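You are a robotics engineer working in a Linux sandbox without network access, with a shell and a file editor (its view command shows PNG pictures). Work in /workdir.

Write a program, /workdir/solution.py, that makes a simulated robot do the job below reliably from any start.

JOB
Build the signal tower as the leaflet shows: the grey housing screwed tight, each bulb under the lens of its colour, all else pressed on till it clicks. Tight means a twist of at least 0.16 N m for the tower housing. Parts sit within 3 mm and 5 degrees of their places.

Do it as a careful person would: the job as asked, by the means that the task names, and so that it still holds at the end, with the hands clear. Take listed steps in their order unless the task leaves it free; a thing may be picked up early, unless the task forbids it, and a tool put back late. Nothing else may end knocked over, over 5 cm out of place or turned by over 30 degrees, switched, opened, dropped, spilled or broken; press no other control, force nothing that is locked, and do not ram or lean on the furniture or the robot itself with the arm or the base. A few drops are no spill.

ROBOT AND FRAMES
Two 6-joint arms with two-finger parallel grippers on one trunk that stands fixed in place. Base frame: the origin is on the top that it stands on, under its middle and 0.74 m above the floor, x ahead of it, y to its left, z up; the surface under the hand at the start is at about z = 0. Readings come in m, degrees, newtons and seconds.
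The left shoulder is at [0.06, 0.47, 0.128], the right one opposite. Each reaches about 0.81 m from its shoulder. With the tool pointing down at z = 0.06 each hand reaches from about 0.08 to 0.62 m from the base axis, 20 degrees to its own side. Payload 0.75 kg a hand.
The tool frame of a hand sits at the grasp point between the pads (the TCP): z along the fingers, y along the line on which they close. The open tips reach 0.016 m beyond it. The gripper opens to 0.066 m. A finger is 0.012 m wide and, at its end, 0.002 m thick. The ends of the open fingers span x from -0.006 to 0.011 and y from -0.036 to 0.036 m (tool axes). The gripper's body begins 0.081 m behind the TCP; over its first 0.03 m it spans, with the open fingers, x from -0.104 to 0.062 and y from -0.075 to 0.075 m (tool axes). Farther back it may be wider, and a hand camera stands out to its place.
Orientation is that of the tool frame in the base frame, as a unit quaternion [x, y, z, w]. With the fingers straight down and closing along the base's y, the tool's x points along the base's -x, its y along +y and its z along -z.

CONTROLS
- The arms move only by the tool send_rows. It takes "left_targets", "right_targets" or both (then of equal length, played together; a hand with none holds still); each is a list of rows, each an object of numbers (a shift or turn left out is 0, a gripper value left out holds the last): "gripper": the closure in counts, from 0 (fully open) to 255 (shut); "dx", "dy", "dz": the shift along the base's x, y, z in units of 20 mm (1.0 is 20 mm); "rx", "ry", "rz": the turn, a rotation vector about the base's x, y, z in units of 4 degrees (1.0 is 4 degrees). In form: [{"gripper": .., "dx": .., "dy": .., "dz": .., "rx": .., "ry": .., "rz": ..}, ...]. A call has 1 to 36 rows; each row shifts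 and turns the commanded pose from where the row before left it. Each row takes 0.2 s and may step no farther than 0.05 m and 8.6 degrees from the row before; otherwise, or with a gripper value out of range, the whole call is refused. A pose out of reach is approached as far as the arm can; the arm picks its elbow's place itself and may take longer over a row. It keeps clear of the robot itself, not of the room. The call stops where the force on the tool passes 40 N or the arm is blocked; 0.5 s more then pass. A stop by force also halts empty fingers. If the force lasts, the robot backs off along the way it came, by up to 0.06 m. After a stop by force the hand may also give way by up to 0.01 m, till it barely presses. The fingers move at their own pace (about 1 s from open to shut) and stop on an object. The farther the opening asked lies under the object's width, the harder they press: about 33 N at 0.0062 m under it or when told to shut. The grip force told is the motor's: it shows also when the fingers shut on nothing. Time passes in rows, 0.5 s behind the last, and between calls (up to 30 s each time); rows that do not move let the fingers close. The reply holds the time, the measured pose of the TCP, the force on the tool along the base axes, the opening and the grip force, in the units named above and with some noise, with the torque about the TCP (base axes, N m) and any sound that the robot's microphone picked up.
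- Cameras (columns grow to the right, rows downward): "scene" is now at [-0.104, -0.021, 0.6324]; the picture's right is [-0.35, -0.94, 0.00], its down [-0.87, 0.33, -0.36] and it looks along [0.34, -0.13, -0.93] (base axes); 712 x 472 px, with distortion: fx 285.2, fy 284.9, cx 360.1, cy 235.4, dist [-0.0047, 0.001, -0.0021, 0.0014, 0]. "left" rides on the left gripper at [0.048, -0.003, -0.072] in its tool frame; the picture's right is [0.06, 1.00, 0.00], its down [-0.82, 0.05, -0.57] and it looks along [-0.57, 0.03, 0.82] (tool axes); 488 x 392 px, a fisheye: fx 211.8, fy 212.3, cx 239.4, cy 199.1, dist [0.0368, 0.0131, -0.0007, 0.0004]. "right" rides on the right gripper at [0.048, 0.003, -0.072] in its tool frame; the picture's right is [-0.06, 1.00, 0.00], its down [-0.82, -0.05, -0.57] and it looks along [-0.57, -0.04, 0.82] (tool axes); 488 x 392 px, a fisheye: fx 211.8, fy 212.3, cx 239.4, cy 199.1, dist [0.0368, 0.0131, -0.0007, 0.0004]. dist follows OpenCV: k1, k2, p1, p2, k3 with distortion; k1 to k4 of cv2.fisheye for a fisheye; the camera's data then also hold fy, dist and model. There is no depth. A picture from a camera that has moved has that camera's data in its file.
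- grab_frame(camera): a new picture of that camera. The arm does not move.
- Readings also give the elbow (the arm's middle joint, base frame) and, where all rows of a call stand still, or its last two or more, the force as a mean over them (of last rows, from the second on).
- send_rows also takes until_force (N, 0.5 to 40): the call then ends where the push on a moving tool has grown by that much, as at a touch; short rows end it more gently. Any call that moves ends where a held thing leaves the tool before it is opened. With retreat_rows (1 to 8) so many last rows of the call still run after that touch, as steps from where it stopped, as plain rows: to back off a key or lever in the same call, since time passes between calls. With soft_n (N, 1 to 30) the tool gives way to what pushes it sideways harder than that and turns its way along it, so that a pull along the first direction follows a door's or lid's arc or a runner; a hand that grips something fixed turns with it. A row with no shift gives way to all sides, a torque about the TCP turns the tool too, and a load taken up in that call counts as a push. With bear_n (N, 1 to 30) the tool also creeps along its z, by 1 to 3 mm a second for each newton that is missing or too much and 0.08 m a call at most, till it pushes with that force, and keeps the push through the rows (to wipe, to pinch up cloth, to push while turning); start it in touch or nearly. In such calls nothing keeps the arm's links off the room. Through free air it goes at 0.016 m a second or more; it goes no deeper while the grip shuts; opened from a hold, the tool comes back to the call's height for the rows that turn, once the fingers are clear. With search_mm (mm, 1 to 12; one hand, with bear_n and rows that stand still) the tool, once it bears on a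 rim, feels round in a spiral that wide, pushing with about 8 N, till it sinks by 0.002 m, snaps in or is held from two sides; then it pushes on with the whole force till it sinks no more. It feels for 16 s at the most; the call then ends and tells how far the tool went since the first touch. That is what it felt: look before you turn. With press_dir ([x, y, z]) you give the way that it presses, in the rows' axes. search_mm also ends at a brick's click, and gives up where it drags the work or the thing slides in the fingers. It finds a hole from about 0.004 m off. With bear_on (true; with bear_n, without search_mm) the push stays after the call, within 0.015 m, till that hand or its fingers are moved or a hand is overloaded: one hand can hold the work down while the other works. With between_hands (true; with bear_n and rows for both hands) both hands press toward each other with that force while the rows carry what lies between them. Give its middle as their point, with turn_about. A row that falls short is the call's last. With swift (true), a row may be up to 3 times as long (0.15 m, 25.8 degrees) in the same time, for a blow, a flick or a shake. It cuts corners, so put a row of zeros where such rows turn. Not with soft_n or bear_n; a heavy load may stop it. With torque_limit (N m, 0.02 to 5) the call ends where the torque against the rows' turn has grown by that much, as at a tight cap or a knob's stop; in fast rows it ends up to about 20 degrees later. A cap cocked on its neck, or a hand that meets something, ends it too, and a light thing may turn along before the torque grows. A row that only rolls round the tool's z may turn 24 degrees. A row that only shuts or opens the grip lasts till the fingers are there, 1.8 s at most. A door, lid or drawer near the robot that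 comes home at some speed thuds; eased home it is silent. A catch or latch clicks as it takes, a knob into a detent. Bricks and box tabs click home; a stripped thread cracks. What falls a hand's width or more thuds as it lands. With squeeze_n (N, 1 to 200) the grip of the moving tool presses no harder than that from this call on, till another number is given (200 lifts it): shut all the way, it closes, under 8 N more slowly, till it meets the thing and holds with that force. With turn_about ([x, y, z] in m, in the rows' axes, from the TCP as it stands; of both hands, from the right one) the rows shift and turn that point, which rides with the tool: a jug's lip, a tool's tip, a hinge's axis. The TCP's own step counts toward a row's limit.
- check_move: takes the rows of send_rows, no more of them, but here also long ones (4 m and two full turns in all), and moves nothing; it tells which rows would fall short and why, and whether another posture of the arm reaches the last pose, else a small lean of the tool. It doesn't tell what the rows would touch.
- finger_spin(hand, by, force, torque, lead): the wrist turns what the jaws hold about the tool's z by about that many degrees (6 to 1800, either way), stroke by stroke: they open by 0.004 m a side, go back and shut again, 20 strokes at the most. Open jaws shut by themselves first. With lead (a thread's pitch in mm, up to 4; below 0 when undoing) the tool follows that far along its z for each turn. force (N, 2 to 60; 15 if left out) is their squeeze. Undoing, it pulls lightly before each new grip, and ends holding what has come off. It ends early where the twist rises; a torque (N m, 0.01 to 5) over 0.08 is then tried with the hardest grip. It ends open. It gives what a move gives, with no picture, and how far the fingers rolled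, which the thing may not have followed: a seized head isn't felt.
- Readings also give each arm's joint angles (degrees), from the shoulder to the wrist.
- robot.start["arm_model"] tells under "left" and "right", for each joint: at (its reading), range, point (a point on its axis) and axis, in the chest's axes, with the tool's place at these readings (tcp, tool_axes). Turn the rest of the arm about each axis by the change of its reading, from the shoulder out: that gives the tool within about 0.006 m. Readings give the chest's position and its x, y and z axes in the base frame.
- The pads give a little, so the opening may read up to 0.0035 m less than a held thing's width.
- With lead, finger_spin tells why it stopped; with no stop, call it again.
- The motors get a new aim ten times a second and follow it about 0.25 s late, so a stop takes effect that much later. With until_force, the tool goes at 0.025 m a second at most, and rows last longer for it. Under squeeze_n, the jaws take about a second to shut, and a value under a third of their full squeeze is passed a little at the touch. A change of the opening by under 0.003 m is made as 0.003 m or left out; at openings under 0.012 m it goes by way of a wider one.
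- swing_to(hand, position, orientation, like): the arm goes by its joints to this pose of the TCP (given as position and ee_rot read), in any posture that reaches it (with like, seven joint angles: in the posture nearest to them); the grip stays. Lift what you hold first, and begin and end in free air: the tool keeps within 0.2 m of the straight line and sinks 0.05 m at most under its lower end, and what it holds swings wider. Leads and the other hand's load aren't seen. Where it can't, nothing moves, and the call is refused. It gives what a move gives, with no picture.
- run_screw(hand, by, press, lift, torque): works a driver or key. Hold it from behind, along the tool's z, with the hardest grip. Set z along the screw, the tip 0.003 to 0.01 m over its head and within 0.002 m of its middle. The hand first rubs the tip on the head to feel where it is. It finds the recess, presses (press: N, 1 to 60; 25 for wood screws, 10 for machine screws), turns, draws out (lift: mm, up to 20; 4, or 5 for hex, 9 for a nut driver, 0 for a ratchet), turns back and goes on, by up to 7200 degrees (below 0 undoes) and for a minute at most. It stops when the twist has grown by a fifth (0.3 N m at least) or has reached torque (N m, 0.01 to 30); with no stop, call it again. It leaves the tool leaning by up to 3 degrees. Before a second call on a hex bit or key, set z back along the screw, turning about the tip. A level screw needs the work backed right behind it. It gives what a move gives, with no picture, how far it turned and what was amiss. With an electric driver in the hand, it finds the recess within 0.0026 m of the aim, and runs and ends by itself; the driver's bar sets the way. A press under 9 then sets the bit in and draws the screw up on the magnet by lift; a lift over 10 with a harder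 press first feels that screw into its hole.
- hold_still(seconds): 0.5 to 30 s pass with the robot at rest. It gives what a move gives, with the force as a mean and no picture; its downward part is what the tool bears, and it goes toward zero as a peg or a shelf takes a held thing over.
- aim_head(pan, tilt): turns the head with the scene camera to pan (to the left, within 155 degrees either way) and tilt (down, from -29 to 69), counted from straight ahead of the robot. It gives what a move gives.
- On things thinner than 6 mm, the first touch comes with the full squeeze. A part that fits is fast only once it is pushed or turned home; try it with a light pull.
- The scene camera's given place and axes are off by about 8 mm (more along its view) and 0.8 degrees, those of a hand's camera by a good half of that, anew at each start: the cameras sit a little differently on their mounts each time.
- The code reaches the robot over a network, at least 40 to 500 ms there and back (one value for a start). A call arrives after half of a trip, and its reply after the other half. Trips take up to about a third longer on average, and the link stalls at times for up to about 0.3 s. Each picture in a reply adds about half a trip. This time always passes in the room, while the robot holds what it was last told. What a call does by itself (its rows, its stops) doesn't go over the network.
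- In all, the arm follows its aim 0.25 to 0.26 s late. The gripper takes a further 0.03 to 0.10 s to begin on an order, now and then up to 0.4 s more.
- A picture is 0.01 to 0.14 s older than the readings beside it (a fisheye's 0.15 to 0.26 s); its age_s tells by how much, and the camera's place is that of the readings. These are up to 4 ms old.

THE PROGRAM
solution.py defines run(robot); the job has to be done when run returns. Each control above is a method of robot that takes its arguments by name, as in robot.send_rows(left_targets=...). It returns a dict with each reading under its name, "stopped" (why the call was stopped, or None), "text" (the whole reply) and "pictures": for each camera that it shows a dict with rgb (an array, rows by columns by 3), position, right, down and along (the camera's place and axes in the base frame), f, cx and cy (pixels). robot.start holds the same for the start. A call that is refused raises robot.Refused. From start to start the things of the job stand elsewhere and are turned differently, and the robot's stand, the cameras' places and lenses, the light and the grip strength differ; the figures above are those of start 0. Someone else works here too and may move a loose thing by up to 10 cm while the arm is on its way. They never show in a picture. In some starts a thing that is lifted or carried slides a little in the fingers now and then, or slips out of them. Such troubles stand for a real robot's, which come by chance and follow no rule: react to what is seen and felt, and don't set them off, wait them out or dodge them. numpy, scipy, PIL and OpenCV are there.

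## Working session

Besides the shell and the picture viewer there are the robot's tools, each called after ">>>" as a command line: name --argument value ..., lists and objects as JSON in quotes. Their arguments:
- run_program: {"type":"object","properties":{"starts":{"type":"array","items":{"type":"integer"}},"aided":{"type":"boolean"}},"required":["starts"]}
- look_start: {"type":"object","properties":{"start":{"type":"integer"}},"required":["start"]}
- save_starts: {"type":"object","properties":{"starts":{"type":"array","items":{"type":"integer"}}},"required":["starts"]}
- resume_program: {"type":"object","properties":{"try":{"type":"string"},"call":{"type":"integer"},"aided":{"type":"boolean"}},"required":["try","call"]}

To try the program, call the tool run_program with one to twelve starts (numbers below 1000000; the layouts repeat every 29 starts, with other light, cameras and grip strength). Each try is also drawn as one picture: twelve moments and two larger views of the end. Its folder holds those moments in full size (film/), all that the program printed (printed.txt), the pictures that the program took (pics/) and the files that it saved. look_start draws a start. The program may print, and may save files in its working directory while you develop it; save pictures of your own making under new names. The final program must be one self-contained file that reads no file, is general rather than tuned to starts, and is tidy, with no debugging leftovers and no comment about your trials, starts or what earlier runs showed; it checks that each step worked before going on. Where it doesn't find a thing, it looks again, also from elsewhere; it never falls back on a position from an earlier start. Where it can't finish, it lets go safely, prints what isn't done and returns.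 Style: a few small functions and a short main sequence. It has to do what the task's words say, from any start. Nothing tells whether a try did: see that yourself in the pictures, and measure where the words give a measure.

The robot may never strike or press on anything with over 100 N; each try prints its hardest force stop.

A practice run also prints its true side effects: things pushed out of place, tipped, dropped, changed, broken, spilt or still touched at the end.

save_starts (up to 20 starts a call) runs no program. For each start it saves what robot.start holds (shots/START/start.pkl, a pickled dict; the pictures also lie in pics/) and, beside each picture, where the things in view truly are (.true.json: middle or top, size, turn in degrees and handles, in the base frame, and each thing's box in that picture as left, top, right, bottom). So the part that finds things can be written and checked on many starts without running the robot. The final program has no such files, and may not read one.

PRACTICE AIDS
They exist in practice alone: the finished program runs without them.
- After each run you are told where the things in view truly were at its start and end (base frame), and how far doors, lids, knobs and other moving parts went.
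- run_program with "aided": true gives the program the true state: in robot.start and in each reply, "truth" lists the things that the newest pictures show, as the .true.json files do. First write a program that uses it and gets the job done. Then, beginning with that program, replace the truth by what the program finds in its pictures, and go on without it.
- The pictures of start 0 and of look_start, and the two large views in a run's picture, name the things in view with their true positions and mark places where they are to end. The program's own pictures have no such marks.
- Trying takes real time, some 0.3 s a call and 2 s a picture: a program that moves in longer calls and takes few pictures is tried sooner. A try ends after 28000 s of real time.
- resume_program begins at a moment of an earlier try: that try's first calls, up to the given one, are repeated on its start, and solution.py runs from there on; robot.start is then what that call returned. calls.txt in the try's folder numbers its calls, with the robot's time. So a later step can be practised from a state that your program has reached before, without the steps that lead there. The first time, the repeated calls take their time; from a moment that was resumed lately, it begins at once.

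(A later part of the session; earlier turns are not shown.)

```bash
cd /workdir && cat src/f_plan.py src/h_bench.py
```

```text
# ---------------------------------------------------------------- planning

FINGER_TIP = np.array([[8, 0, 16.2], [-1.5, 0, 15.5]]) * MM
GRIP_HEIGHTS = {"housing": 0.028, "lens": 0.025, "buzzer": 0.015, "cover": 0.0095, "bulb": 0.019}
SLANTS = np.array([0, 15, -15, 30, -30, 45, -45, 52, -52, 58, -58, 70, -70, 90, -90, 110, -110,
                   128, -128, 180])
AZIMUTHS = turns(np.arange(0, 360, 15)[:, None] * DEG * UP)
HOVER = 0.075

Option = namedtuple("Option", "cost tool")
Plan = namedtuple("Plan", "cost hand slant take leave stage")


def kind_of(name):
    return name.split()[-1]


def opening_for(name):
    return 0.03 if is_bulb(name) else OPEN


def grip_pose(name, slant):
    """A part in the tool frame, its axis slanted from the fingers by so many degrees."""
    R = turn([0, np.pi - slant * DEG, 0])
    middle = GRIP * [0.2, 1, 1] if name == "housing" and slant == 0 else GRIP
    return Pose(middle - R[:, 2] * GRIP_HEIGHTS[kind_of(name)], R)


def off_table(tool, opening):
    """Raises a tool pose till the fingertips clear the table."""
    lowest = (tool @ FINGER_TIP)[:, 2].min() - abs(tool.R[2, 1]) * opening / 2
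    return tool.moved(UP * max(0, 0.0015 - lowest))


def part_post(name, pose):
    middle, upright = middle_of(name, pose), abs(pose.axis[2]) > 0.9
    radius = radius_of(name) if upright else np.hypot(radius_of(name), height_of(name) / 2)
    if name == "base":
        return [*middle[:2], 0.03, 0, height_of(name)]
    return [*middle[:2], radius, 0, middle[2] + (height_of(name) / 2 if upright else radius_of(name))]


def lift_over_seat(name):
    """How far over its seat a part is clear of the tower, and of a bulb on it."""
    return 0.052 if kind_of(name) == "lens" else 0.03


def look_shift(name, R, slant):
    """From the seat to where the camera sees the tower past the part in the hand."""
    back = -unit(R[..., 0] * [1, 1, 0]) * np.clip(0.055 + 0.0009 * np.asarray(slant), 0.01, 0.055)[..., None]
    return back + UP * lift_over_seat(name)


def clearance(hand, angles, posts, opening, load=()):
    centres, radii = arm_balls(hand, angles, opening, load)
    low, high = centres.min((0, 1)) - 0.1, centres.max((0, 1)) + 0.1
    near = (posts[:, :2] + posts[:, 2:3] > low[:2]).all(1) & (posts[:, :2] - posts[:, 2:3] < high[:2]).all(1)
    over_table = (centres[..., 2] - radii)[:, radii > 0.012].min(1)
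    return np.minimum(gap_to(posts[near], centres, radii), over_table + 0.01)


def awkwardness(hand, tools, shifts, posts, opening):
    """A cost for each tool pose with its shifted stations; infinite where one is out of bounds."""
    angles = np.array([angles_for(hand, Pose(tools.p + shift, tools.R)) for shift in shifts])
    room = joint_room(angles).min(0)
    usable = (room > 0) & (np.ptp(angles, axis=0).max(-1) < 70 * DEG)
    gap = np.zeros(len(room))
    if usable.any():
        gaps = clearance(hand, angles[:, usable].reshape(-1, 6), posts, opening)
        gap[usable] = gaps.reshape(len(shifts), -1).min(0)
    cost = 3 * np.maximum(1 - gap / 0.03, 0) ** 2 + 4 * np.maximum(1 - gap / 0.006, 0) ** 2
    cost += np.clip(1 - room / (15 * DEG), 0, 1) ** 2 + 0.1 * abs(angles[0][:, [3, 5]]).sum(-1)
    return np.where(usable & (gap > -0.002), cost, np.inf), angles[0]


def options(hand, name, pose, posts, on_tower=False, near=None):
    """For each slant, the best tool pose in which this hand holds the part at pose."""
    grips = [grip_pose(name, slant).inv for slant in SLANTS]
    R = np.concatenate([pose.R @ AZIMUTHS @ grip.R for grip in grips])
    p = np.concatenate([pose.p + pose.R @ AZIMUTHS @ grip.p for grip in grips])
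    fit = (R[:, 2, 2] < -0.5) & (abs(R[:, 2, 1]) < 0.3)
    tools, slants = Pose(p[fit], R[fit]), np.repeat(SLANTS, len(AZIMUTHS))[fit]
    if not fit.any():
        return {}
    shifts = [0, UP * HOVER]
    if on_tower:
        shifts = [0, UP * lift_over_seat(name), look_shift(name, tools.R, slants)]
    cost, angles = awkwardness(hand, tools, shifts, posts, opening_for(name))
    cost += 0.6 * (1 - tools.R[:, 2, 2] ** 2) + 20 * tools.R[:, 2, 1] ** 2
    if on_tower:
        cost += np.maximum(1 - angles[:, 2] / (70 * DEG), 0) * 2
    if near is not None:
        cost += 0.1 * abs(angles - near).max(-1)
    order = [k for k in np.argsort(-cost) if np.isfinite(cost[k])]
    return {slants[k]: Option(cost[k], Pose(tools.p[k], tools.R[k])) for k in order}


def screw_sector(hand, tool, posts):
    """The widest range of the last joint in which the hand turns freely at this pose."""
    angles = np.tile(angles_for(hand, tool), (67, 1))
    angles[:, 5] = np.linspace(-165, 165, 67) * DEG
    free = (clearance(hand, angles, posts, OPEN) > 0.006) & (joint_room(angles) > 0)
    edges = np.flatnonzero(np.diff(np.r_[0, free, 0])).reshape(-1, 2)
    first, last = max(edges, key=np.ptp, default=(0, 1))
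    return angles[first], angles[last - 1]


def screw_options(hand, seat, posts):
    """The housing is held straight, in the middle of the longest stroke."""
    first, last = screw_sector(hand, seat @ grip_pose("housing", 0).inv, posts)
    tool, stroke = chain(hand, (first + last) / 2)[0], last[5] - first[5]
    shifts = [0, UP * lift_over_seat("housing")]
    cost = awkwardness(hand, Pose([tool.p], [tool.R]), shifts, posts, OPEN)[0][0]
    if stroke < 40 * DEG or not np.isfinite(cost):
        return {}
    return {0: Option(min(cost, 1) + 2 * max(0, np.pi / stroke - 1), tool)}


def best_pair(takes, leaves, stage=None):
    """The cheapest hand and slant that serve at both ends; each is a dict of options by hand."""
    plans = [Plan(take.cost + leaves[hand][slant].cost, hand, slant, take.tool, leaves[hand][slant].tool, stage)
             for hand in takes for slant, take in takes[hand].items() if slant in leaves[hand]]
    return min(plans, key=lambda plan: plan.cost, default=Plan(np.inf, *[None] * 5))


def free_spots(posts, count):
    """Spots well apart from each other and from all things, where a part may be put down."""
    spots = grid(np.arange(0.14, 0.43, 0.02), np.arange(-0.34, 0.35, 0.02), [0.01])
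    gaps = gap_to(posts, spots[:, None], 0)
    merit = np.minimum(gaps, 0.11) - 0.1 * abs(spots[:, 1])
    chosen = []
    for k in np.argsort(-merit):
        if gaps[k] > 0.05 and all(apart(spots[k], spot) > 0.07 for spot in chosen):
            chosen.append(spots[k])
    return chosen[:count]


def plan_move(name, pose, seat, posts, off_tower, angles, failed=()):
    """How to bring a part to its seat: at once, or by way of a better pose on the table."""
    takes = {hand: options(hand, name, pose, posts[hand], near=angles[hand]) for hand in posts}
    for hand, slant in failed:
        if slant in takes[hand]:
            takes[hand][slant] = Option(takes[hand][slant].cost + 1, takes[hand][slant].tool)
    seats = {hand: screw_options(hand, seat, off_tower[hand]) if name == "housing"
             else options(hand, name, seat, off_tower[hand], True) for hand in posts}
    best = best_pair(takes, seats)
    for spot in free_spots(posts["left"], 10):
        stages = [standing(spot)]
        if is_bulb(name) or pose.axis[2] < -0.7:
            stages = [lying(name, spot, heading) for heading in np.arange(0, 360, 30) * DEG]
        for stage in stages:
            if best.cost < 3.2:
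                return best
            there = {hand: options(hand, name, stage, posts[hand]) for hand in posts}
            first = best_pair(takes, there, stage)
            cost = first.cost + best_pair(there, seats).cost + 1.5
            best = min(best, first._replace(cost=cost), key=lambda plan: plan.cost)
    return best


def between(corners, step):
    legs = [np.linspace(a, b, int(abs(b - a).max() / step) + 2) for a, b in zip(corners, corners[1:])]
    return np.vstack(legs)


def route(hand, start, goal, posts, opening, load):
    """Corners of a clear way through the joints' space, or None."""
    def clear(corners):
        path = between(corners, 4 * DEG)
        from_ends = abs(path[:, None] - [start, goal]).max(-1)
        needed = np.minimum(0.026, (at_ends - 0.004 + 0.03 * from_ends).min(-1))
        return (clearance(hand, path, posts, opening, load) > needed).all()

    at_ends = clearance(hand, np.array([start, goal]), posts, opening, load)
    if clear([start, goal]):
        return [start, goal]
    random, ways = np.random.default_rng(0), []
    for size in np.linspace(0.3, 1.8, 500):
        shares = np.sort(random.uniform(-0.2, 1.2, (2, 1)), axis=0).clip(0, 1)
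        detour = (random.normal(size=(2, 6)) * [8, 6, 12, 10, 12, 10] - [0, 16, 0, 0, 0, 0]) * DEG * size
        vias = np.clip(start + shares * (goal - start) + detour, *JOINT_LIMITS)
        if clear([vias[0], vias[0]]) and clear([vias[1], vias[1]]) and clear([start, *vias, goal]):
            ways.append([start, *vias, goal])
            if len(ways) == 3:
                break
    return min(ways, key=lambda way: len(between(way, DEG)), default=None)


def viewpoints(hand, target, posts, count):
    """Tool poses, unlike each other, from which the hand's camera sees target."""
    R = np.concatenate([AZIMUTHS @ turn([0, np.pi + lean * DEG, 0]) for lean in (-35, -15, 5, 25)])
    tools = Pose(target - R @ [0.02, 0, 0.16], R)
    cost, angles = awkwardness(hand, tools, [0, UP * -0.03], posts, OPEN)
    chosen = []
    while len(chosen) < count and cost.min() < 5:
        best = cost.argmin()
        chosen.append(Pose(tools.p[best], R[best]))
        cost += 2 * np.exp(-np.linalg.norm(angles - angles[best], axis=1) ** 2)
    return chosen


# ---------------------------------------------------------------- the robot at its bench

# The height of each part's foot in the finished tower, in the order of the leaflet.
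SEATS = {"housing": 0.022, "green bulb": 0.06, "green lens": 0.062, "yellow bulb": 0.1,
         "yellow lens": 0.102, "red bulb": 0.14, "red lens": 0.142, "buzzer": 0.182, "cover": 0.208}
SEARCH_ORDER = ["green lens", "yellow lens", "red lens", "housing", "buzzer", "cover", "base",
                "green bulb", "yellow bulb", "red bulb"]
SEARCH_SPOTS = [(0.08, 0.17), (0.3, 0.1), (0.3, 0.3), (0.35, 0.5)]
PARK = np.array([0, -25, 110, 0, 95, 0]) * DEG


class Bench:
    """The two arms, the cameras, and what they have found out about the table."""

    def __init__(self, robot):
        self.robot, self.world = robot, Map(robot.start)
        self.arms = {hand: Arm(robot, self.world, hand) for hand in SHOULDERS}
        self.tower, self.block, self.pan = ["base"], [], None
        self.lost_at, self.taken_from = {name: [] for name in SHAPES}, {}
        self.view = self.world.view("scene", robot.start["pictures"]["scene"])
        self.leaflet = find_leaflet(self.view)

    def other(self, arm):
        return next(other for other in self.arms.values() if other is not arm)

    def nearest_arm(self, name):
        return min(self.arms.values(), key=lambda arm: apart(SHOULDERS[arm.hand], self.world.pose(name).p))

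    def held_by(self, arm):
        return [name for name, holder in self.world.holder.items() if holder == arm.hand]

    def posts(self, arm, *but):
        """All that this arm has to keep clear of, with the other arm parked."""
        posts = robot_posts() + self.block + (leaflet_posts(self.leaflet) if self.leaflet else [])
        posts += [part_post(name, pose) for name, pose in self.world.parts(*but, *self.held_by(arm))]
        posts += [[*places[-1][:2], 0.13, 0, 0.046] for name, places in self.lost_at.items()
                  if places and name not in self.world.holder]
        centres, radii = arm_balls(self.other(arm).hand, PARK)
        return np.array(posts + [[x, y, r, z - r, z + r] for (x, y, z), r in zip(centres[0], radii)])

    def go(self, arm, goal, opening=None):
        load = [[*middle_of(name, self.world.local(name)), 1.1 * radius_of(name) + 0.005]
                for name in self.held_by(arm)]
        corners = route(arm.hand, arm.angles, goal, self.posts(arm), max(arm.opening, opening or 0), load)
        if corners is None:
            raise Trouble(f"there is no clear way for the {arm.hand} arm")
        arm.follow([np.linspace(a, b, 40) for a, b in zip(corners, corners[1:])], opening)

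    def park(self, *arms):
        for arm in arms:
            if abs(arm.angles - PARK).max() > 8 * DEG:
                self.go(arm, PARK)

    def travel(self, arm, tool, opening=None):
        self.park(self.other(arm))
        self.go(arm, angles_for(arm.hand, tool), opening)

    def look(self, arm=None):
        """Takes a picture with a hand's or the head's camera; gives how well each part matches."""
        camera = arm.hand if arm else "scene"
        picture = self.robot.grab_frame(camera=camera)["pictures"][camera]
        self.view = self.world.view(camera, picture, arm.opening if arm else OPEN)
        for name in self.held_by(arm) if arm else []:
            self.world.follow_slip(self.view, name, 8)
        return self.world.observe(camera, self.view, bool(arm) and arm.opening > OPEN - 0.0005)

    def look_from_head(self, pan=0):
        if pan != self.pan:
            self.robot.aim_head(pan=pan, tilt=65)
        self.pan = pan
        return self.look()

    def looks_from_hand(self, arm, target, count):
        """Looks at a place from several sides, one after the other."""
        for tool in viewpoints(arm.hand, target, self.posts(arm), count):
            self.travel(arm, tool, OPEN)
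            yield self.look(arm)

    def lose(self, name):
        self.lost_at[name].append(middle_of(name, self.world.pose(name)))
        self.world.forget(name)

    def pick_out(self, names, around=None):
        """Hunts for parts in the newest picture and puts them on the map; gives those not found."""
        missing = []
        for name in names:
            score, pose = hunt(self.view, name, self.world.parts(name), self.leaflet, self.lost_at[name], around)
            if score > 0.6:
                turnable = name == "base" or abs(pose.axis[2]) < 0.7
                self.world.put(name, pose, flat_spread(0.03, 0.3 * turnable))
            else:
                missing.append(name)
        if len(missing) < len(names):
            self.world.observe(self.view.camera, self.view)
        return missing

    def find_with_head(self, names):
        self.park(*self.arms.values())
        for pan in (0, 50, -50):
            if names:
                self.look_from_head(pan)
                names = self.pick_out(names)
            if pan == 0 and not self.block:
                self.leaflet, self.block = find_leaflet(self.view) or self.leaflet, find_block(self.view)
        return names

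    def find_with_hands(self, names):
        for arm in self.arms.values():
            for x, y in SEARCH_SPOTS:
                spot = np.array([x, np.copysign(y, SHOULDERS[arm.hand][1]), 0.05])
                for _ in self.looks_from_hand(arm, spot, 1) if names else ():
                    names = self.pick_out(names)
        if names:
            raise Trouble(f"the {names[0]} is nowhere to be seen")

    def survey(self):
        """Finds all parts and calibrates both arms on them."""
        for hand in self.arms:
            self.world.find_mount(hand, self.robot.start["pictures"][hand])
        missing = self.find_with_head(SEARCH_ORDER)
        self.find_with_hands([name for name in missing if name == "base"])
        missing = [name for name in missing if name != "base"]
        for arm in self.arms.values():
            places = np.array([pose.p for _, pose in self.world.parts()])
            own = places[np.argsort(apart(places.T, SHOULDERS[arm.hand]))[:5]]
            for target in (own.mean(0), self.world.pose("base").p):
                for _ in self.looks_from_hand(arm, target, 2):
                    missing = self.pick_out(missing)
        self.find_with_hands(missing)

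    def notice_moves(self):
        """Loose parts that the head's camera should show but doesn't have been moved."""
        seen = self.look_from_head()
        for name, pose in self.world.parts(*self.tower, *seen):
            if outline(self.view, name, pose, self.world.parts(name))[1] > 0.7:
                self.pick_out([name], around=pose.p)

    def seat(self, name):
        return Pose([*self.world.pose("base").p[:2], SEATS[name]])

    def plan(self, name, failed):
        arms = self.arms.items()
        plan = plan_move(name, self.world.pose(name), self.seat(name),
                         {hand: self.posts(arm, name) for hand, arm in arms},
                         {hand: self.posts(arm, name, *self.tower) for hand, arm in arms},
                         {hand: arm.angles for hand, arm in arms}, failed)
        if plan.hand is None:
            self.lose(name)
            raise Trouble(f"no hand can get at the {name}")
        return plan
```

```bash
cd /workdir && cat src/i_job.py
```

```text
# ---------------------------------------------------------------- handling the parts

GRASP_SPREAD = [0.7 * MM, 0.3 * MM, 0.7 * MM, 0.7 * DEG, 0.8 * DEG, 0.7 * DEG]
# How far over its seat a part meets the rim of what it goes into.
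RIMS = {"housing": 0.008, "bulb": 0.0065, "lens": 0.0045, "buzzer": 0.0045, "cover": 0.004}
OFFSETS = np.array([[0, 0, 0], [0, 0, 0], [1.3, 0, 0], [-0.7, 1.1, 0], [-0.7, -1.1, 0]]) * MM
PRESSES = (8, 14, 20, 26, 32, 38)
THREAD, PITCH = 0.007, 0.00175
SNUG, TIGHT = 0.25, 0.45


def spot(bench, arm, name, spread):
    """Looks at a loose part, which has to be about where it was."""
    world = bench.world
    world.loosen(name, flat_spread(spread, 30 * spread * (abs(world.pose(name).axis[2]) < 0.7)))
    if name not in bench.look(arm):
        bench.lose(name)
        raise Moved(f"the {name} is not where it was")


def between_pads(held):
    """Closing jaws centre a part and square it to their faces."""
    axis = unit(held.axis * [1, 0, 1])
    return Pose(held.p * [1, 0, 1], turn(np.cross(held.axis, axis)) @ held.R)


def check_hold(bench, arm, name):
    """Sees how the part sits in the fingers now."""
    if not arm.holds(name) or name not in bench.look(arm):
        raise Trouble(f"the {name} is not in the fingers as it should be")


def fetch(bench, name, plan):
    arm, world = bench.arms[plan.hand], bench.world
    grasp = world.pose(name).inv @ plan.take
    bench.travel(arm, plan.take.moved(UP * HOVER), opening_for(name))
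    for height, spread, within in ((0.028, 0.005, 0.003), (0, 0.001, 0.001)):
        spot(bench, arm, name, spread)
        take = off_table(world.pose(name) @ grasp, arm.opening)
        if apart(arm.tool.p, take.p) > 0.015:
            raise Moved(f"the {name} is not where it was")
        arm.settle(take.moved(UP * height), within)
    spot(bench, arm, name, 0.0003)
    held = between_pads(arm.tool.inv @ world.pose(name))
    arm.grip(0)
    bench.taken_from[name] = world.pose(name), take
    world.put(name, held, np.zeros(6), arm.hand)
    world.loosen(name, GRASP_SPREAD, GRIP)
    arm.rise(HOVER)
    check_hold(bench, arm, name)


def tool_for(bench, name, place, like):
    """The tool pose, turned about like another, that puts the held part at place."""
    held = bench.world.local(name)
    axis = like.R @ held.axis
    R = turn(unit(np.cross(axis, place.axis)) * np.arccos(min(1, axis @ place.axis))) @ like.R
    return Pose(place.p - R @ held.p, R)


def set_down(bench, arm, name, place, like):
    """Puts the held part on the table."""
    bench.travel(arm, like.moved(UP * HOVER))
    for height, within in ((0.012, 0.003), (0.001, 0.0015)):
        bench.look(arm)
        arm.settle(off_table(tool_for(bench, name, place, like), opening_for(name)).moved(UP * height), within)
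    arm.grip(opening_for(name))
    bench.world.put(name, place, flat_spread(0.003, 0.1 * is_bulb(name)))
    arm.rise(HOVER)
    spot(bench, arm, name, 0.003)


def line_up(bench, name, plan, from_afar=True, offset=0.0):
    """Lowers the held part into its seat."""
    def over_seat(shift):
        return tool_for(bench, name, bench.seat(name), plan.leave).moved(shift)

    arm, rim = bench.arms[plan.hand], UP * RIMS[kind_of(name)] + offset
    if from_afar:
        aside = look_shift(name, plan.leave.R, plan.slant)
        bench.travel(arm, over_seat(aside + UP * 0.03))
        arm.move(over_seat(aside))
        check_hold(bench, arm, name)
        arm.move(over_seat(UP * lift_over_seat(name)))
    arm.settle(arm.swung_up(over_seat(rim), 0.007), 0.003)
    check_hold(bench, arm, name)
    arm.settle(arm.swung_up(over_seat(rim), 0.007), 0.003)
    for _ in range(7):
        if not arm.nudge(bench.world.pose(name).p, bench.seat(name).p + rim):
            break
    arm.heard.clear()
    arm.press(0, bench.world.pose(name).p[2] - SEATS[name] - (THREAD - 0.0025) * (name == "housing"))


def snaps_in(bench, arm, name, most_on_rim):
    """Presses the held part harder and harder, and eases off; gives whether it has snapped in."""
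    for force in PRESSES:
        on_rim = bench.world.pose(name).p[2] > SEATS[name] + RIMS[kind_of(name)] - 0.0005
        if "snap" in arm.heard or on_rim and force > most_on_rim or arm.press(force):
            break
    arm.press(5)
    return "snap" in arm.heard


def press_home(bench, name, plan):
    """Presses the held part on and lets go; one that stays on the rim is tried a little aside."""
    arm = bench.arms[plan.hand]
    for attempt, offset in enumerate(OFFSETS):
        line_up(bench, name, plan, attempt == 0, offset)
        if snaps_in(bench, arm, name, PRESSES[1 + attempt // 2]):
            break
        arm.rise(0.01)
    else:
        raise Trouble(f"the {name} does not snap in")
    arm.grip(opening_for(name))
    for _ in range(2):
        if arm.popped:
            arm.grip(0)
            arm.heard.clear()
            snaps_in(bench, arm, name, PRESSES[1])
            arm.grip(opening_for(name))


def twist_of(arm):
    return arm.reading("torque")[2]


def tighten(arm):
    """Turns on in small steps with the full grip; gives whether the housing came tight."""
    arm.grip(0)
    for _ in range(10):
        arm.roll(4 * DEG)
        if twist_of(arm) > TIGHT:
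            return True
    return False


def regrip(arm, seated, roll, height):
    """Opens the hand and turns it back to a roll of the last joint, at a height over the seat."""
    arm.roll(roll - arm.angles[5], [{"gripper": 0}])
    goal = angles_for(arm.hand, seated.moved(UP * height))
    arm.move(chain(arm.hand, np.r_[goal[:5], roll])[0])


def screw_on(bench, name, plan):
    """Runs the housing down its thread, stroke by stroke, and tightens it."""
    arm = bench.arms[plan.hand]
    line_up(bench, name, plan)
    held = bench.world.local(name)
    if np.hypot(*held.p[:2]) > 0.0035 or np.hypot(*held.axis[:2]) > 3 * DEG:
        raise Trouble("the housing has slid out of line with the hand")
    seated = bench.seat(name) @ grip_pose(name, 0).inv
    sector = screw_sector(arm.hand, seated, bench.posts(arm, *bench.tower))
    first, last = (arm.roll_limit(end[5]) for end in sector)
    if last - first < 40 * DEG:
        raise Trouble("there is no room to turn the housing")
    turns_made, tight = 0, False
    while not tight and turns_made < 1.5 * THREAD / PITCH:
        before = arm.angles[5]
        arm.grip(0, 14)
        snug = arm.roll(last - before, torque_limit=SNUG) or twist_of(arm) > SNUG
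        turns_made += (arm.angles[5] - before) / (2 * np.pi)
        height = max(0, THREAD - PITCH * (turns_made + (last - first) / (2 * np.pi)))
        regrip(arm, seated, max(first, arm.angles[5] - 45 * DEG) if snug else first, height)
        tight = snug and tighten(arm)
    if tight and turns_made > 0.5 * THREAD / PITCH:
        arm.grip(OPEN)
        return
    for _ in range(int((turns_made + 0.5) * 2 * np.pi / (last - first)) + 1):
        regrip(arm, seated, last, THREAD / 2)
        arm.grip(0)
        arm.roll(first - last)
    raise Trouble("the housing does not take the thread")


def sits_on_tower(bench, arm, name):
    """Looks whether the part is on top of the tower, from elsewhere too if need be."""
    bench.world.put_on_base(name, SEATS[name], [0.001, 0.001, 0.003, DEG, DEG, 0])
    for seen in itertools.chain([bench.look(arm)], bench.looks_from_hand(arm, bench.seat(name).p, 2)):
        if seen.get(name, 0) > 0.55:
            return True
    bench.lose(name)
    return False


def leave_on_tower(bench, arm, name):
    bench.world.forget(name)
    arm.rise(0.06)
    if not sits_on_tower(bench, arm, name) or bench.world.pose(name).p[2] > SEATS[name] + 0.005:
        raise Trouble(f"the {name} does not sit in its place")
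    bench.tower.append(name)


def back_off(bench, arm):
    """After a mishap: lifts the hand clear, and puts what it still holds back where it came from."""
    over_tower = apart(arm.tool.p, bench.seat("cover").p) < 0.03
    dropped = [name for name in bench.held_by(arm) if not arm.holds(name)]
    for name in dropped:
        bench.lose(name)
    if arm.tool.p[2] < 0.11 + SEATS.get(bench.tower[-1], 0) * over_tower:
        arm.rise(0.06, OPEN if dropped else None)
    for name in bench.held_by(arm):
        set_down(bench, arm, name, *bench.taken_from[name])
    if dropped and over_tower:
        sits_on_tower(bench, arm, dropped[0])


def prepare(bench, name, failed):
    """Frees the hands, makes sure of where things are, and plans the part's next move."""
    for arm in bench.arms.values():
        if bench.held_by(arm):
            back_off(bench, arm)
    if name not in bench.world.holder:
        bench.find_with_hands(bench.find_with_head([name]))
    bench.notice_moves()
    return bench.plan(name, failed)


def carry_out(bench, name, plan):
    """Moves a part to the tower, or to a better place on the table."""
    arm = bench.arms[plan.hand]
    fetch(bench, name, plan)
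    if plan.stage:
        set_down(bench, arm, name, plan.stage, plan.leave)
    else:
        (screw_on if name == "housing" else press_home)(bench, name, plan)
        leave_on_tower(bench, arm, name)


def add_part(bench, name):
    """Gets one part onto the tower, starting over after each mishap."""
    failed = []
    for _ in range(12):
        plan = None
        try:
            plan = prepare(bench, name, failed)
            carry_out(bench, name, plan)
        except Trouble as trouble:
            print(f"Mishap: {trouble}.")
            if plan and not isinstance(trouble, Moved):
                failed.append((plan.hand, plan.slant))
            for arm in bench.arms.values():
                with suppress(Trouble):
                    back_off(bench, arm)
        if name in bench.tower:
            return
    raise Trouble(f"the {name} could not be fitted")


def press_on_top(bench):
    """Bears down on the cover with shut fingertips, so that every catch under it is right home."""
    seat = bench.seat("cover")
    choices = [(option, arm) for arm in bench.arms.values()
               for option in options(arm.hand, "cover", seat, bench.posts(arm, *bench.tower), True).values()]
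    option, arm = min(choices, key=lambda choice: choice[0].cost)
    tip = min(FINGER_TIP, key=lambda corner: option.tool.R[2] @ corner)
    top = seat.p + UP * height_of("cover")
    tool = Pose(top - option.tool.R @ tip, option.tool.R)
    bench.travel(arm, tool.moved(UP * 0.05), 0)
    bench.look(arm)
    for _ in range(3):
        arm.settle(arm.swung_up(tool, 0.01), 0.002)
        arm.heard.clear()
        arm.press(0, (arm.tool @ tip)[2] - top[2])
        for force in PRESSES:
            if arm.press(force):
                break
        arm.rise(0.05)
        if not arm.popped:
            return
    raise Trouble("a catch of the tower does not stay shut")


def check_tower(bench):
    """With the hands clear, the lenses and the cover have to show in their places."""
    bench.park(*bench.arms.values())
    seen = bench.look_from_head()
    for name in ("green lens", "yellow lens", "red lens", "cover"):
        if name not in seen and not sits_on_tower(bench, bench.nearest_arm(name), name):
            raise Trouble(f"the {name} has left its place")


def clear_hands(bench):
    """Puts down whatever is still held, and parks the arms."""
    for arm in bench.arms.values():
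        with suppress(Trouble, bench.robot.Refused):
            if bench.held_by(arm):
                back_off(bench, arm)
            bench.park(arm)


def run(robot):
    bench = Bench(robot)
    try:
        bench.survey()
        for name in SEATS:
            add_part(bench, name)
        press_on_top(bench)
        check_tower(bench)
        print("The signal tower is built.")
    except (Trouble, robot.Refused) as trouble:
        missing = ", ".join(name for name in SEATS if name not in bench.tower)
        print(f"Not finished: {trouble}. Parts still to be fitted: {missing or 'none'}.")
    clear_hands(bench)
```

```bash
cd /workdir && cat src/c_kinematics.py src/g_arm.py; cat dev/tail.py; cat dev/t_plan.py
```

```text
# ---------------------------------------------------------------- the arms' build

SHOULDERS = {"left": np.array([0.06, 0.47, 0.128]), "right": np.array([0.06, -0.47, 0.128])}
JOINT_AXES = np.eye(3)[[2, 1, 1, 0, 1, 0]]
LINKS = np.array([[0, 0, 0], [60, 0, 300], [200, 0, 0], [100, 0, 0], [105, 0, 0], [95, 0, 0]]) * MM
TOOL_AXES = np.array([[0, 0, 1.0], [0, 1, 0], [-1, 0, 0]])
JOINT_LIMITS = np.array([[-120, -70, 24, -135, 18, -167], [120, 66, 150, 135, 119, 167]]) * DEG
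OPEN = 0.066
GRIP = np.array([3, 0, 11]) * MM

# Balls (x, y, z, radius; tool axes) that fill one finger, with y from its pad, and half the hand.
FINGER_BALLS = np.array([[3, 1, 11, 4], [2, 3, 0, 7], [0, 7, -14, 11], [0, 11, -31, 15],
                         [0, 16, -52, 21], [18, 20, -70, 17], [-18, 20, -70, 17]]) * MM
HAND_BALLS = np.array([[0, 52, -92, 23], [0, 20, -100, 30], [48, 0, -78, 16], [40, 0, -100, 22],
                       [-50, 0, -105, 22], [-83, 6, -103, 22], [0, 12, -135, 33],
                       [0, 0, -170, 36], [0, 0, -205, 42]]) * MM


def turns(vectors):
    flat = Rotation.from_rotvec(np.reshape(vectors, (-1, 3))).as_matrix()
    return flat.reshape(np.shape(vectors) + (3,))


def chain(hand, angles):
    """The tool's pose and each joint's axis and place, for one set of angles or for many."""
    steps = turns((angles - [0, 0, np.pi / 2, 0, 0, 0])[..., None] * JOINT_AXES)
    R, p = np.eye(3), SHOULDERS[hand] + 0 * angles[..., :3]
    axes, places = [], []
    for joint in range(6):
        R = R @ steps[..., joint, :, :]
        axes.append(R @ JOINT_AXES[joint])
        places.append(p)
        p = p + R @ LINKS[joint]
    return Pose(p, R @ TOOL_AXES), np.stack(axes, -2), np.stack(places, -2)


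def angles_for(hand, tool):
    """The joint angles for one tool pose or for many; out of reach, the arm is stretched."""
    x, y, z = np.moveaxis(tool.p - 0.2 * tool.R[..., 2] - SHOULDERS[hand], -1, 0)
    upper, fore, crank = np.hypot(0.06, 0.3), 0.3, np.arctan2(0.06, 0.3)
    bend = np.arccos(np.clip((x * x + y * y + z * z - upper ** 2 - fore ** 2) / (2 * upper * fore), -1, 1))
    waist = np.arctan2(y, x)
    lean = np.arctan2(np.hypot(x, y), z) - np.arctan2(fore * np.sin(bend), upper + fore * np.cos(bend))
    forearm = turns(waist[..., None] * UP) @ turns((lean + bend - np.pi / 2)[..., None] * [0, 1, 0])
    M = np.swapaxes(forearm, -1, -2) @ tool.R @ TOOL_AXES.T
    return np.stack([waist, lean - crank, bend + crank, np.arctan2(M[..., 1, 0], -M[..., 2, 0]),
                     np.arccos(np.clip(M[..., 0, 0], -1, 1)),
                     np.arctan2(M[..., 0, 1], M[..., 0, 2])], -1)


def jacobian(hand, angles, pivot):
    """The shift of pivot and the turn that each joint makes."""
    _, axes, places = chain(hand, angles)
    return np.c_[np.cross(axes, pivot - places), axes].T


def joint_room(angles):
    return np.minimum(angles - JOINT_LIMITS[0], JOINT_LIMITS[1] - angles).min(-1)


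def joint_lag(hand, angles):
    """How far each joint rests short of its aim for its weight, and by friction either way."""
    reach = apart(chain(hand, angles)[2][4], SHOULDERS[hand])
    return (np.array([0, 0.1 - 3.0 * reach, -0.35, 0, 0, 0]) * DEG,
            np.array([0.2, 0.3 + 2.05 * reach, 0.43, 0.25, 0.35, 0.3]) * DEG)


def tool_reading(reply, hand):
    return Pose(reply[hand + "_position"], Rotation.from_quat(reply[hand + "_ee_rot"]).as_matrix())


def arm_balls(hand, angles, opening=OPEN, load=()):
    """Centres (postures by balls by 3) and radii of balls that fill the arm and its load."""
    half = np.vstack([FINGER_BALLS + [0, opening / 2, 0, 0], HAND_BALLS])
    balls = np.vstack([half, half[half[:, 1] > 0] * [1, -1, 1, 1], *load])
    tool, _, places = chain(hand, np.atleast_2d(angles))
    centres = tool.p[:, None] + balls[:, :3] @ np.swapaxes(tool.R, -1, -2)
    forearm = places[:, [2]] + np.linspace(0, 0.8, 5)[:, None] * (places[:, [4]] - places[:, [2]])
    return np.concatenate([centres, forearm], 1), np.r_[balls[:, 3], np.full(5, 0.048)]


def gap_to(posts, centres, radii):
    """The least gap between balls and posts (x, y, radius, low, high), for each posture."""
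    x, y, z = np.moveaxis(centres[..., None].astype(np.float32), -2, 0)
    px, py, radius, low, high = posts.T.astype(np.float32)
    side = np.sqrt((x - px) ** 2 + (y - py) ** 2) - radius
    above = np.maximum(z - high, low - z)
    gap = np.sqrt(np.maximum(side, 0) ** 2 + np.maximum(above, 0) ** 2)
    return (gap.min(-1) - radii).min(-1)


# ---------------------------------------------------------------- moving an arm

ROW_KEYS = ("dx", "dy", "dz", "rx", "ry", "rz")
ROW_UNITS = np.array([0.02] * 3 + [4 * DEG] * 3)
STIFFNESS = np.array([140, 265, 240, 55, 80, 15])
SCATTER = np.array([0.08, 0.16, 0.27, 0.24, 0.18, 0.3]) * DEG
SHOULDER = np.eye(6)[1]

# How unsure are each joint's sag and friction, and the command that a stop leaves behind.
LAG_SPREAD = np.repeat([0.25 * DEG, 0.2 * DEG, 0], 6)
STOP_SPREAD = np.r_[np.zeros(12), [0.004] * 3, [1.2 * DEG] * 3]


def rows_for(step, most=8.4 * DEG):
    count = int(max(np.linalg.norm(step[:3]) / 0.048, np.linalg.norm(step[3:]) / most)) + 1
    return [dict(zip(ROW_KEYS, (step / count / ROW_UNITS).tolist())) for _ in range(count)]


def paced(hand, path, stride):
    """Joint angles along a fine path, a row apart, closer together at both ends."""
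    tools = chain(hand, path)[0]
    turned = Rotation.from_matrix(tools.R[1:] @ np.swapaxes(tools.R[:-1], 1, 2)).magnitude()
    rows = np.maximum(np.linalg.norm(np.diff(tools.p, axis=0), axis=1) / stride, turned / (7.8 * DEG))
    rows = np.r_[0, np.cumsum(rows + 1e-9)]
    marks = [rows[-1]]
    if rows[-1] > 1.2:
        marks = [*np.linspace(0.5, rows[-1] - 0.6, int(rows[-1] - 1.1) + 2), rows[-1] - 0.15, rows[-1]]
    elif rows[-1] > 0.15:
        marks = [0.75 * rows[-1], rows[-1]]
    return np.array([np.interp(marks, rows, joint) for joint in path.T]).T


class Arm:
    """Drives one arm to true poses, making up for the map's joint errors, its sag and friction."""

    def __init__(self, robot, world, hand):
        self.robot, self.world, self.hand, self.reply = robot, world, hand, robot.start
        self.trim, self.doubt = np.zeros((2, 6)), np.diag(LAG_SPREAD ** 2)
        self.heard = []
        self.resync()

    def reading(self, name):
        return np.array(self.reply[f"{self.hand}_{name}"])

    @property
    def tool(self):
        return self.world.tool(self.hand)

    @property
    def angles(self):
        return angles_for(self.hand, self.tool)

    @property
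    def aims(self):
        return angles_for(self.hand, self.command) + self.angles - self.world.angles[self.hand]

    @property
    def opening(self):
        return float(self.reading("gripper_width"))

    @property
    def popped(self):
        """Whether the last sound was that of a catch letting go."""
        return self.heard[-1:] == ["pop"]

    def holds(self, name):
        return abs(self.opening - 2 * radius_of(name)) < 0.005

    def resync(self):
        angles = self.world.angles[self.hand]
        self.command = chain(self.hand, angles + joint_lag(self.hand, angles)[0])[0]
        self.doubt += np.diag(STOP_SPREAD ** 2)
        self.bearing = 0

    def send(self, rows, **options):
        """Plays rows; gives why they were stopped, if they were."""
        for first in range(0, len(rows), 36):
            self.reply = self.robot.send_rows(**{self.hand + "_targets": rows[first:first + 36]}, **options)
            self.world.angles[self.hand] = angles_for(self.hand, tool_reading(self.reply, self.hand))
            self.heard += re.findall("snap|pop", "".join(re.findall("heard.*", self.reply["text"])))
            if self.reply["stopped"]:
                self.resync()
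                return self.reply["stopped"]
        return None

    def rows_to(self, aims):
        """Rows that carry the command through the given joint aims."""
        rows = []
        for aim in aims:
            pose = chain(self.hand, self.world.reading_for(self.hand, chain(self.hand, aim)[0]))[0]
            rows += rows_for(self.command.step_to(pose))
            self.command = pose
        return rows

    def aim(self, angles, way=0):
        """The aim that brings the joints to these angles, each moving that way (-1 to 1)."""
        sag, friction = joint_lag(self.hand, angles) + self.trim
        return angles + sag + way * friction

    def learn_lag(self, travel, way, short):
        """A Kalman filter puts what a move fell short down to sag, friction and a lost command."""
        kept = np.exp(-0.02 - np.linalg.norm(travel))
        fading = np.where(LAG_SPREAD > 0, kept, 1)
        self.doubt = np.outer(fading, fading) * self.doubt + np.diag((1 - fading ** 2) * LAG_SPREAD ** 2)
        moved = abs(way) == 1
        slopes = np.c_[np.eye(6), np.diag(way), np.linalg.inv(jacobian(self.hand, self.angles, self.tool.p))][moved]
        noise = np.eye(moved.sum()) * ((0.05 + 0.2 * (1 - kept)) * DEG) ** 2
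        gain = self.doubt @ slopes.T @ np.linalg.inv(slopes @ self.doubt @ slopes.T + noise)
        change = (gain @ short[moved]).reshape(3, 6)
        self.doubt -= gain @ slopes @ self.doubt
        self.trim = np.clip(self.trim + change[:2], -0.8 * DEG, 0.8 * DEG)
        self.command = self.command.moved(*-change[2].reshape(2, 3))

    def line_to(self, tool):
        poses = [self.tool.toward(tool, share) for share in np.linspace(0, 1, 12)]
        return angles_for(self.hand, Pose([pose.p for pose in poses], [pose.R for pose in poses]))

    def aims_along(self, paths, stride):
        steps = np.vstack([self.angles, *(paced(self.hand, path, stride) for path in paths)])
        ways = np.clip(np.diff(steps, axis=0) / (0.01 * DEG), -1, 1)
        return [self.aim(angles, way) for angles, way in zip(steps[1:], ways)], ways[-1]

    def follow(self, paths, opening=None, stride=0.034):
        """Moves along paths in free air and leaves the joints at ease."""
        start, goal = self.angles, paths[-1][-1]
        aims, way = self.aims_along(paths, stride)
        rows = self.rows_to([*aims, aims[-1], self.aim(goal)])
        if opening is not None:
            rows[0]["gripper"] = 255 * (1 - opening / OPEN)
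        stopped, self.bearing = self.send(rows), 0
        short = goal - self.angles
        if stopped or abs(short).max() > 6 * DEG:
            raise Trouble(stopped or f"the {self.hand} arm fell short")
        if abs(self.reading("wrist_force")[2]) < 7:
            self.learn_lag(goal - start, way, short)

    def move(self, tool, opening=None):
        self.follow([self.line_to(tool)], opening, 0.02)

    def settle(self, tool, within):
        for _ in range(4):
            miss = self.tool.step_to(tool)
            if np.linalg.norm(miss[:3]) < within and np.linalg.norm(miss[3:]) < 1.2 * DEG:
                return
            self.move(tool)

    def rise(self, height, opening=None):
        self.move(self.tool.moved(UP * height), opening)

    def grip(self, opening, squeeze=200):
        self.send([{"gripper": 255 * (1 - opening / OPEN)}], squeeze_n=squeeze)

    def roll(self, angle, first_rows=(), **options):
        """Turns the hand about its own axis."""
        step = np.r_[0, 0, 0, self.command.axis * angle]
        self.command = self.command.moved(0, step[3:])
        return self.send([*first_rows, *rows_for(step, 23 * DEG)], **options)

    def roll_limit(self, end):
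        """How near to a roll of the last joint the hand gets before it meets the robot itself."""
        step = (end - self.angles[5]) / 30
        rows = rows_for(np.r_[0, 0, 0, self.command.axis * step], np.pi) * 30
        short = re.search(r"short: row (\d+)", self.robot.check_move(**{self.hand + "_targets": rows})["text"])
        return end - step * (30 - int(short[1])) - np.sign(step) * 8 * DEG if short else end

    def levers(self, angles):
        """How far each joint lowers the grip."""
        return -jacobian(self.hand, angles, chain(self.hand, angles)[0] @ GRIP)[2]

    def swung_up(self, tool, height):
        """The pose from which the shoulder alone lowers the hand to tool."""
        angles = angles_for(self.hand, tool)
        return chain(self.hand, angles - SHOULDER * height / self.levers(angles)[1])[0]

    def nudge(self, point, target):
        """Turns a joint or two so that the shoulder will lower point onto target, if that helps.

        Every joint that turns ends a little off, so the fewer turn the better."""
        moves = jacobian(self.hand, self.angles, point)[:3]
        lowered = np.eye(3) - np.outer(moves[:, 1], UP) / moves[2, 1]
        miss, moves = lowered @ (target - point), lowered @ moves
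        best = miss @ miss, np.zeros(6)
        for joints in itertools.combinations_with_replacement((0, 2, 3, 4), 2):
            used = moves * np.isin(range(6), joints)
            change = np.linalg.solve(used.T @ used + 0.03 ** 2 * np.eye(6), used.T @ miss)
            left = miss @ (miss - used @ change) + 0.5 * np.sum((used * SCATTER) ** 2)
            best = min(best, (left, change), key=lambda trial: trial[0])
        way, goal = np.sign(best[1]), self.angles + best[1]
        if way.any():
            pulse, ease = (np.where(way, self.aim(goal, push), self.aims) for push in (way, 0))
            self.send(self.rows_to([pulse, pulse, ease]))
            self.learn_lag(best[1], way, goal - self.angles)
        return way.any()

    def press(self, force, depth=0.0):
        """The shoulder lowers the hand by depth and bears down; the other joints only brace."""
        levers = self.levers(self.angles)
        goal = self.aims + (force - self.bearing) * levers / STIFFNESS
        goal[1] = (self.aim(self.angles, np.sign(force + depth)) + force * levers / STIFFNESS)[1] + depth / levers[1]
        self.bearing = force
        return self.send(self.rows_to(np.linspace(self.aims, goal, 5 if depth else 3)[1:]))


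# ================================================================ DEV TAIL
import pickle, os, time, sys, traceback
np.set_printoptions(precision=1, suppress=True, linewidth=200)
_out = None
def say(*a):
    global _out
    _out = _out or open('out.txt', 'w')
    print(*a, file=_out, flush=True)
def tname(n): return 'tower ' + n if n in ('housing', 'buzzer', 'cover') else n
def freeze(o):
    if isinstance(o, Pose): return ('__P', o.p.copy(), o.R.copy())
    if isinstance(o, Leaflet): return ('__L', *o)
    if isinstance(o, Plan): return ('__N', *map(freeze, o))
    if isinstance(o, dict): return {k: freeze(v) for k, v in o.items() if k not in ('robot', 'view', 'world', 'arms', 'pictures')}
    if isinstance(o, np.ndarray): return o.copy()
    if isinstance(o, list): return list(o)
    if type(o) is tuple: return ('__T', *map(freeze, o))
    return o
def thaw(o):
    if isinstance(o, tuple) and o and isinstance(o[0], str):
        if o[0] == '__P': return Pose(*o[1:])
        if o[0] == '__T': return tuple(map(thaw, o[1:]))
        if o[0] == '__L': return Leaflet(*o[1:])
        if o[0] == '__N': return Plan(*map(thaw, o[1:]))
    if isinstance(o, dict): return {k: thaw(v) for k, v in o.items()}
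    return o
class Spy:
    def __init__(s, robot):
        s.r, s.start, s.Refused, s.n, s.t, s.truth = robot, robot.start, robot.Refused, 0, 0, {}
    def __getattr__(s, name):
        def call(**kw):
            r = getattr(s.r, name)(**kw); s.n += 1; s.t = r.get('time_s', s.t); s.last = r
            if r.get('truth'):
                tr = r['truth']; tr = tr['things'] if isinstance(tr, dict) else tr
                s.truth = {t['name']: t for t in tr}
            extra = [l[:90] for l in r['text'].splitlines() if any(w in l.lower() for w in ('sound', 'click', 'thud', 'crack', 'heard', 'micro', 'felt', 'search', 'first touch'))]
            if name == 'send_rows':
                h = 'left' if 'left_targets' in kw else 'right'
                opt = {k: v for k, v in kw.items() if 'targets' not in k and v != 200}
                say(f"  #{s.n} t{s.t:.0f} {h[0]} {len(kw[h + '_targets'])}r {sys._getframe(3).f_code.co_name}<{sys._getframe(5).f_code.co_name}", opt or '', 'F', np.array(r[h + '_wrist_force']), 'Tz %.2f' % r[h + '_torque'][2], 'w %.1f' % (r[h + '_gripper_width'] * 1e3), (r['stopped'] or '')[:110], *extra)
            elif extra: say('  #', s.n, name, *extra)
            return r
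        return call
def state_of(b):
    return dict(bench=freeze(vars(b)), world=freeze(vars(b.world)), arms={h: freeze(vars(a)) for h, a in b.arms.items()}, n=b.robot.n)
def checkpoint(b, tag, **more):
    pickle.dump(dict(state_of(b), more=freeze(more)), open(f'ck_{tag}.pkl'.replace(' ', '_'), 'wb'))
    say(f'== checkpoint {tag} call {b.robot.n} t {b.robot.t:.0f} real {time.time() - _t0:.0f}')
def restore(robot, path):
    d = thaw(pickle.load(open(path, 'rb')))
    b = Bench.__new__(Bench); vars(b).update(d['bench']); b.robot = robot; robot.n = d['n']
    b.world = Map.__new__(Map); vars(b.world).update(d['world']); b.arms = {}
    for h, v in d['arms'].items():
        a = b.arms[h] = Arm.__new__(Arm); vars(a).update(v); a.robot, a.world = robot, b.world
    for a in b.arms.values(): a.heard = []
    return b, d['more']
_look = Bench.look
def look(self, arm=None):
    before = state_of(self); c0 = time.process_time()
    seen = _look(self, arm); w = self.world; cam = arm.hand if arm else 'scene'
    pickle.dump(dict(before, camera=cam, picture=self.robot.last['pictures'][cam], after=freeze(vars(w)), truth=self.robot.truth), open(f'look_{self.robot.n:03d}.pkl', 'wb'))
    def short(n): return ''.join(x[0] for x in n.split()) if ' ' in n else n[:3]
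    def err(n):
        t = self.robot.truth.get(tname(n))
        if not t or n not in w.holder or not (w.holder[n] or n == FOCUS[0] or n == self.tower[-1]): return ''
        p = w.pose(n); return str((middle_of(n, p) - t['centre']) * 1e3) + 'tilt %.1f/%.1f' % (np.arccos(min(1, p.axis[2])) / DEG, t.get('tilt', -1))
    say(f"  #{self.robot.n} LOOK {cam} {time.process_time() - c0:.1f}s", *(f'{short(n)}:{s:.2f}{err(n)}' for n, s in seen.items()),
        *(f'| held {short(n)} {(w.local(n) @ (UP * GRIP_HEIGHTS[kind_of(n)])) * 1e3} sl {np.arctan2(w.local(n).axis[0], -w.local(n).axis[2]) / DEG:.1f} y {w.local(n).axis[1] / DEG:.1f} slip {np.linalg.norm(thaw(before)["world"]["rest"][n].p + thaw(before)["world"]["state"][w.slots[n]][:3] - w.local(n).p) * 1e3:.1f}' for n in (self.held_by(arm) if arm else [])))
    return seen
Bench.look = look
MOVES = []
_send = Arm.send
def send(self, rows, **k):
    q0, cmd = self.world.angles[self.hand].copy(), angles_for(self.hand, self.command)
    r = _send(self, rows, **k)
    MOVES.append(dict(n=self.robot.n, who=sys._getframe(1).f_code.co_name, hand=self.hand, q0=q0, cmd=cmd, q=self.world.angles[self.hand].copy(), err=self.world.joint_error(self.hand), F=self.reading('wrist_force'), T=self.reading('torque'), stopped=r, rows=len(rows), w=self.opening, pulse=getattr(self, '_pulse', None)))
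    self._pulse = None
    pickle.dump(MOVES, open('moves.pkl', 'wb'))
    return r
Arm.send = send
_along = Arm.aims_along
def aims_along(self, paths, stride):
    aims, way = _along(self, paths, stride); self._pulse = (self.world.reading_for(self.hand, chain(self.hand, aims[-1])[0]), way, self.world.reading_for(self.hand, chain(self.hand, paths[-1][-1])[0]))
    return aims, way
Arm.aims_along = aims_along
_follow = Arm.follow
def follow(self, paths, *a, **k):
    try: _follow(self, paths, *a, **k)
    finally:
        g = paths[-1][-1]; m = chain(self.hand, g)[0].step_to(self.tool)
        say('      miss', m[:3] * 1e3, 'dq', np.round((self.angles - g) / DEG * 100).astype(int), 'q', np.round(g / DEG).astype(int), 'sync', SYNC.pop() if SYNC else '')
Arm.follow = follow
_plan = Bench.plan
def plan(self, name, failed):
    FOCUS[0] = name; c0 = time.process_time(); p = _plan(self, name, failed)
    say(f'PLAN {name} at', self.world.pose(name).p * 1e3, p.hand, p.slant, 'cost %.1f' % p.cost, p.stage and p.stage.p * 1e3, f'{time.process_time() - c0:.1f}s'); return p
Bench.plan = plan
FOCUS = [None]; _t0 = time.time()
def show_map(b):
    for h in b.arms: say(h, 'joint err', b.world.joint_error(h) / DEG, 'mount', b.world.state[b.world.slots[h]][:3] * 1e3, 'foot', b.world.state[b.world.slots[h + ' foot']] * 1e3, 'flange', b.world.state[b.world.slots[h + ' flange']][:3] * 1e3)
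    say('base', b.world.pose('base').p * 1e3, 'leaflet', b.leaflet and b.leaflet.middle * 1e3)

SYNC = []
_learn = Arm.learn_lag
def learn_lag(self, *a):
    c = self.command; _learn(self, *a); d = c.step_to(self.command)
    if np.linalg.norm(d[:3]) > 0.0007 or np.linalg.norm(d[3:]) > 0.3 * DEG: SYNC.append(np.r_[d[:3] * 1e3, d[3:] / DEG])
Arm.learn_lag = learn_lag
SEATED = [None]
_line_up = line_up
def line_up(bench, name, plan, *a, **k):
    SEATED[0] = bench, name, plan; return _line_up(bench, name, plan, *a, **k)
def where(arm):
    if not SEATED[0] or SEATED[0][1] not in SEATED[0][0].held_by(arm): return str(arm.tool @ GRIP * 1e3)
    b, name, plan = SEATED[0]
    if name not in b.held_by(arm): return ''
    p = b.world.pose(name); return f'{(p.p - b.seat(name).p) * 1e3} tilt {p.axis[:2] / DEG}'
_press, _nudge = Arm.press, Arm.nudge
def press(self, force, depth=0.0):
    if depth > 0 and SEATED[0] and SEATED[0][0].held_by(self): checkpoint(SEATED[0][0], SEATED[0][1] + ' over', plan=SEATED[0][2])
    q = self.angles; r = _press(self, force, depth); say('      at', where(self), 'press', force, 'dq', np.round((self.angles - q) / DEG * 100).astype(int)); return r
def nudge(self, point, target):
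    q = self.angles; m = jacobian(self.hand, q, point)[:3, 1]; e = target - point; e = e - m * e[2] / m[2]
    r = _nudge(self, point, target); say('      nudge miss was', -e[:2] * 1e3, 'dq', np.round((self.angles - q) / DEG * 100).astype(int) if r else 'none'); return r
Arm.press, Arm.nudge = press, nudge
_add = add_part
def add_part(bench, name):
    checkpoint(bench, name); _add(bench, name)
_print = print
def print(*a, **k):
    _print(*a, **k)
    if not k: say('PRINT', *a)
_run = run
def resume(robot, path, name):
    b, more = restore(Spy(robot), path); names = list(SEATS)
    try:
        for n in names[names.index(name):]: add_part(b, n)
        press_on_top(b); check_tower(b); print('built')
    except Trouble as e: print('Stopped', e)
    clear_hands(b)
def run(robot):
    try: _run(Spy(robot))
    except Exception: say(traceback.format_exc()); raise
    say('END real %.0f' % (time.time() - _t0))
import sys; sys.path.insert(0,'dev'); from load import *
import numpy as np,time,os
g=load('[a-f]_*.py'); globals().update(g)
ORDER=["green lens","yellow lens","red lens","housing","buzzer","cover","base","green bulb","yellow bulb","red bulb"]
def tname(n): return 'tower '+n if n in('housing','buzzer','cover') else n
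def layout(s):
    st=pickle.load(open(f'shots/{s}/start.pkl','rb')); m=Map(st); v=m.view('scene',st['pictures']['scene']); T={}
    for c in ('left','right','scene'): T.update({t['name']:t for t in json.load(open(f'shots/{s}/pics/000_{c}.true.json'))['things']})
    L=find_leaflet(v); found=[]
    for n in ORDER:
        sc,p=hunt(v,n,found,L)
        if sc>0.6: found.append((n,p))
    F=dict(found); off=np.median([T[tname(n)]['centre'][:2]-middle_of(n,p)[:2] for n,p in found if tname(n) in T],axis=0)
    P={'base':standing(F['base'].p[:2]+off)}
    for n in ORDER:
        if tname(n) in T:
            t=T[tname(n)]
            P[n]=lying(n,t['centre'],bearing(F[n].axis) if n in F else 0) if is_bulb(n) else standing(t['centre'])
    t=T.get('signal tower leaflet'); fixed=robot_posts()+[[b[0]+off[0],b[1]+off[1],*b[2:]] for b in find_block(v)]
    if t:
        a=(t['yaw']+90)*DEG; back=np.array([np.cos(a),np.sin(a)]); fixed+=leaflet_posts(Leaflet(np.array(t['centre'][:2])-back*0.096,np.array([-back[1],back[0]]),back,0.21))
    return {n:(p.p,p.R) for n,p in P.items()},fixed
if not os.path.exists('dev/layouts.pkl'): pickle.dump([layout(s) for s in range(29)],open('dev/layouts.pkl','wb'))
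LAY=pickle.load(open('dev/layouts.pkl','rb'))
SEATS={"housing":22,"green bulb":60.3,"green lens":62,"yellow bulb":100.3,"yellow lens":102,"red bulb":140.3,"red lens":142,"buzzer":182,"cover":208}
PARK=np.array([0,-25,110,0,95,0])*DEG
for s in eval(sys.argv[1]):
    P,fixed=LAY[s]; P={n:Pose(*v) for n,v in P.items()}; tower=['base']; out=[]; t0=time.time()
    fixed=robot_posts()+fixed[17:]; P['base']=P['base'].moved(np.array(eval(os.environ.get('OFF','[0,0,0]')))*MM)
    for n,z in SEATS.items():
        seat=Pose([*P['base'].p[:2],z*MM])
        for k in range(3):
            if n not in P: out.append(n+' ?'); break
            posts=np.array(fixed+[part_post(a,p) for a,p in P.items() if a!=n]); off=np.array(fixed+[part_post(a,p) for a,p in P.items() if a!=n and a not in tower])
            pl=plan_move(n,P[n],seat,{h:posts for h in SHOULDERS},{h:off for h in SHOULDERS},{h:PARK for h in SHOULDERS})
            if not np.isfinite(pl.cost): out.append('**%s FAIL**'%n); break
            out.append('%s%d%s%s'%(pl.hand[0],pl.slant,'(%.0f)'%pl.cost if pl.cost>3.2 and not pl.stage else '','>' if pl.stage else ''))
            if not pl.stage: break
            P[n]=pl.stage
        P[n]=seat; tower.append(n)
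    print(s,np.round(P['base'].p[:2],2),' '.join(out).replace('> ','>'),'%.0fs'%(time.time()-t0))
```

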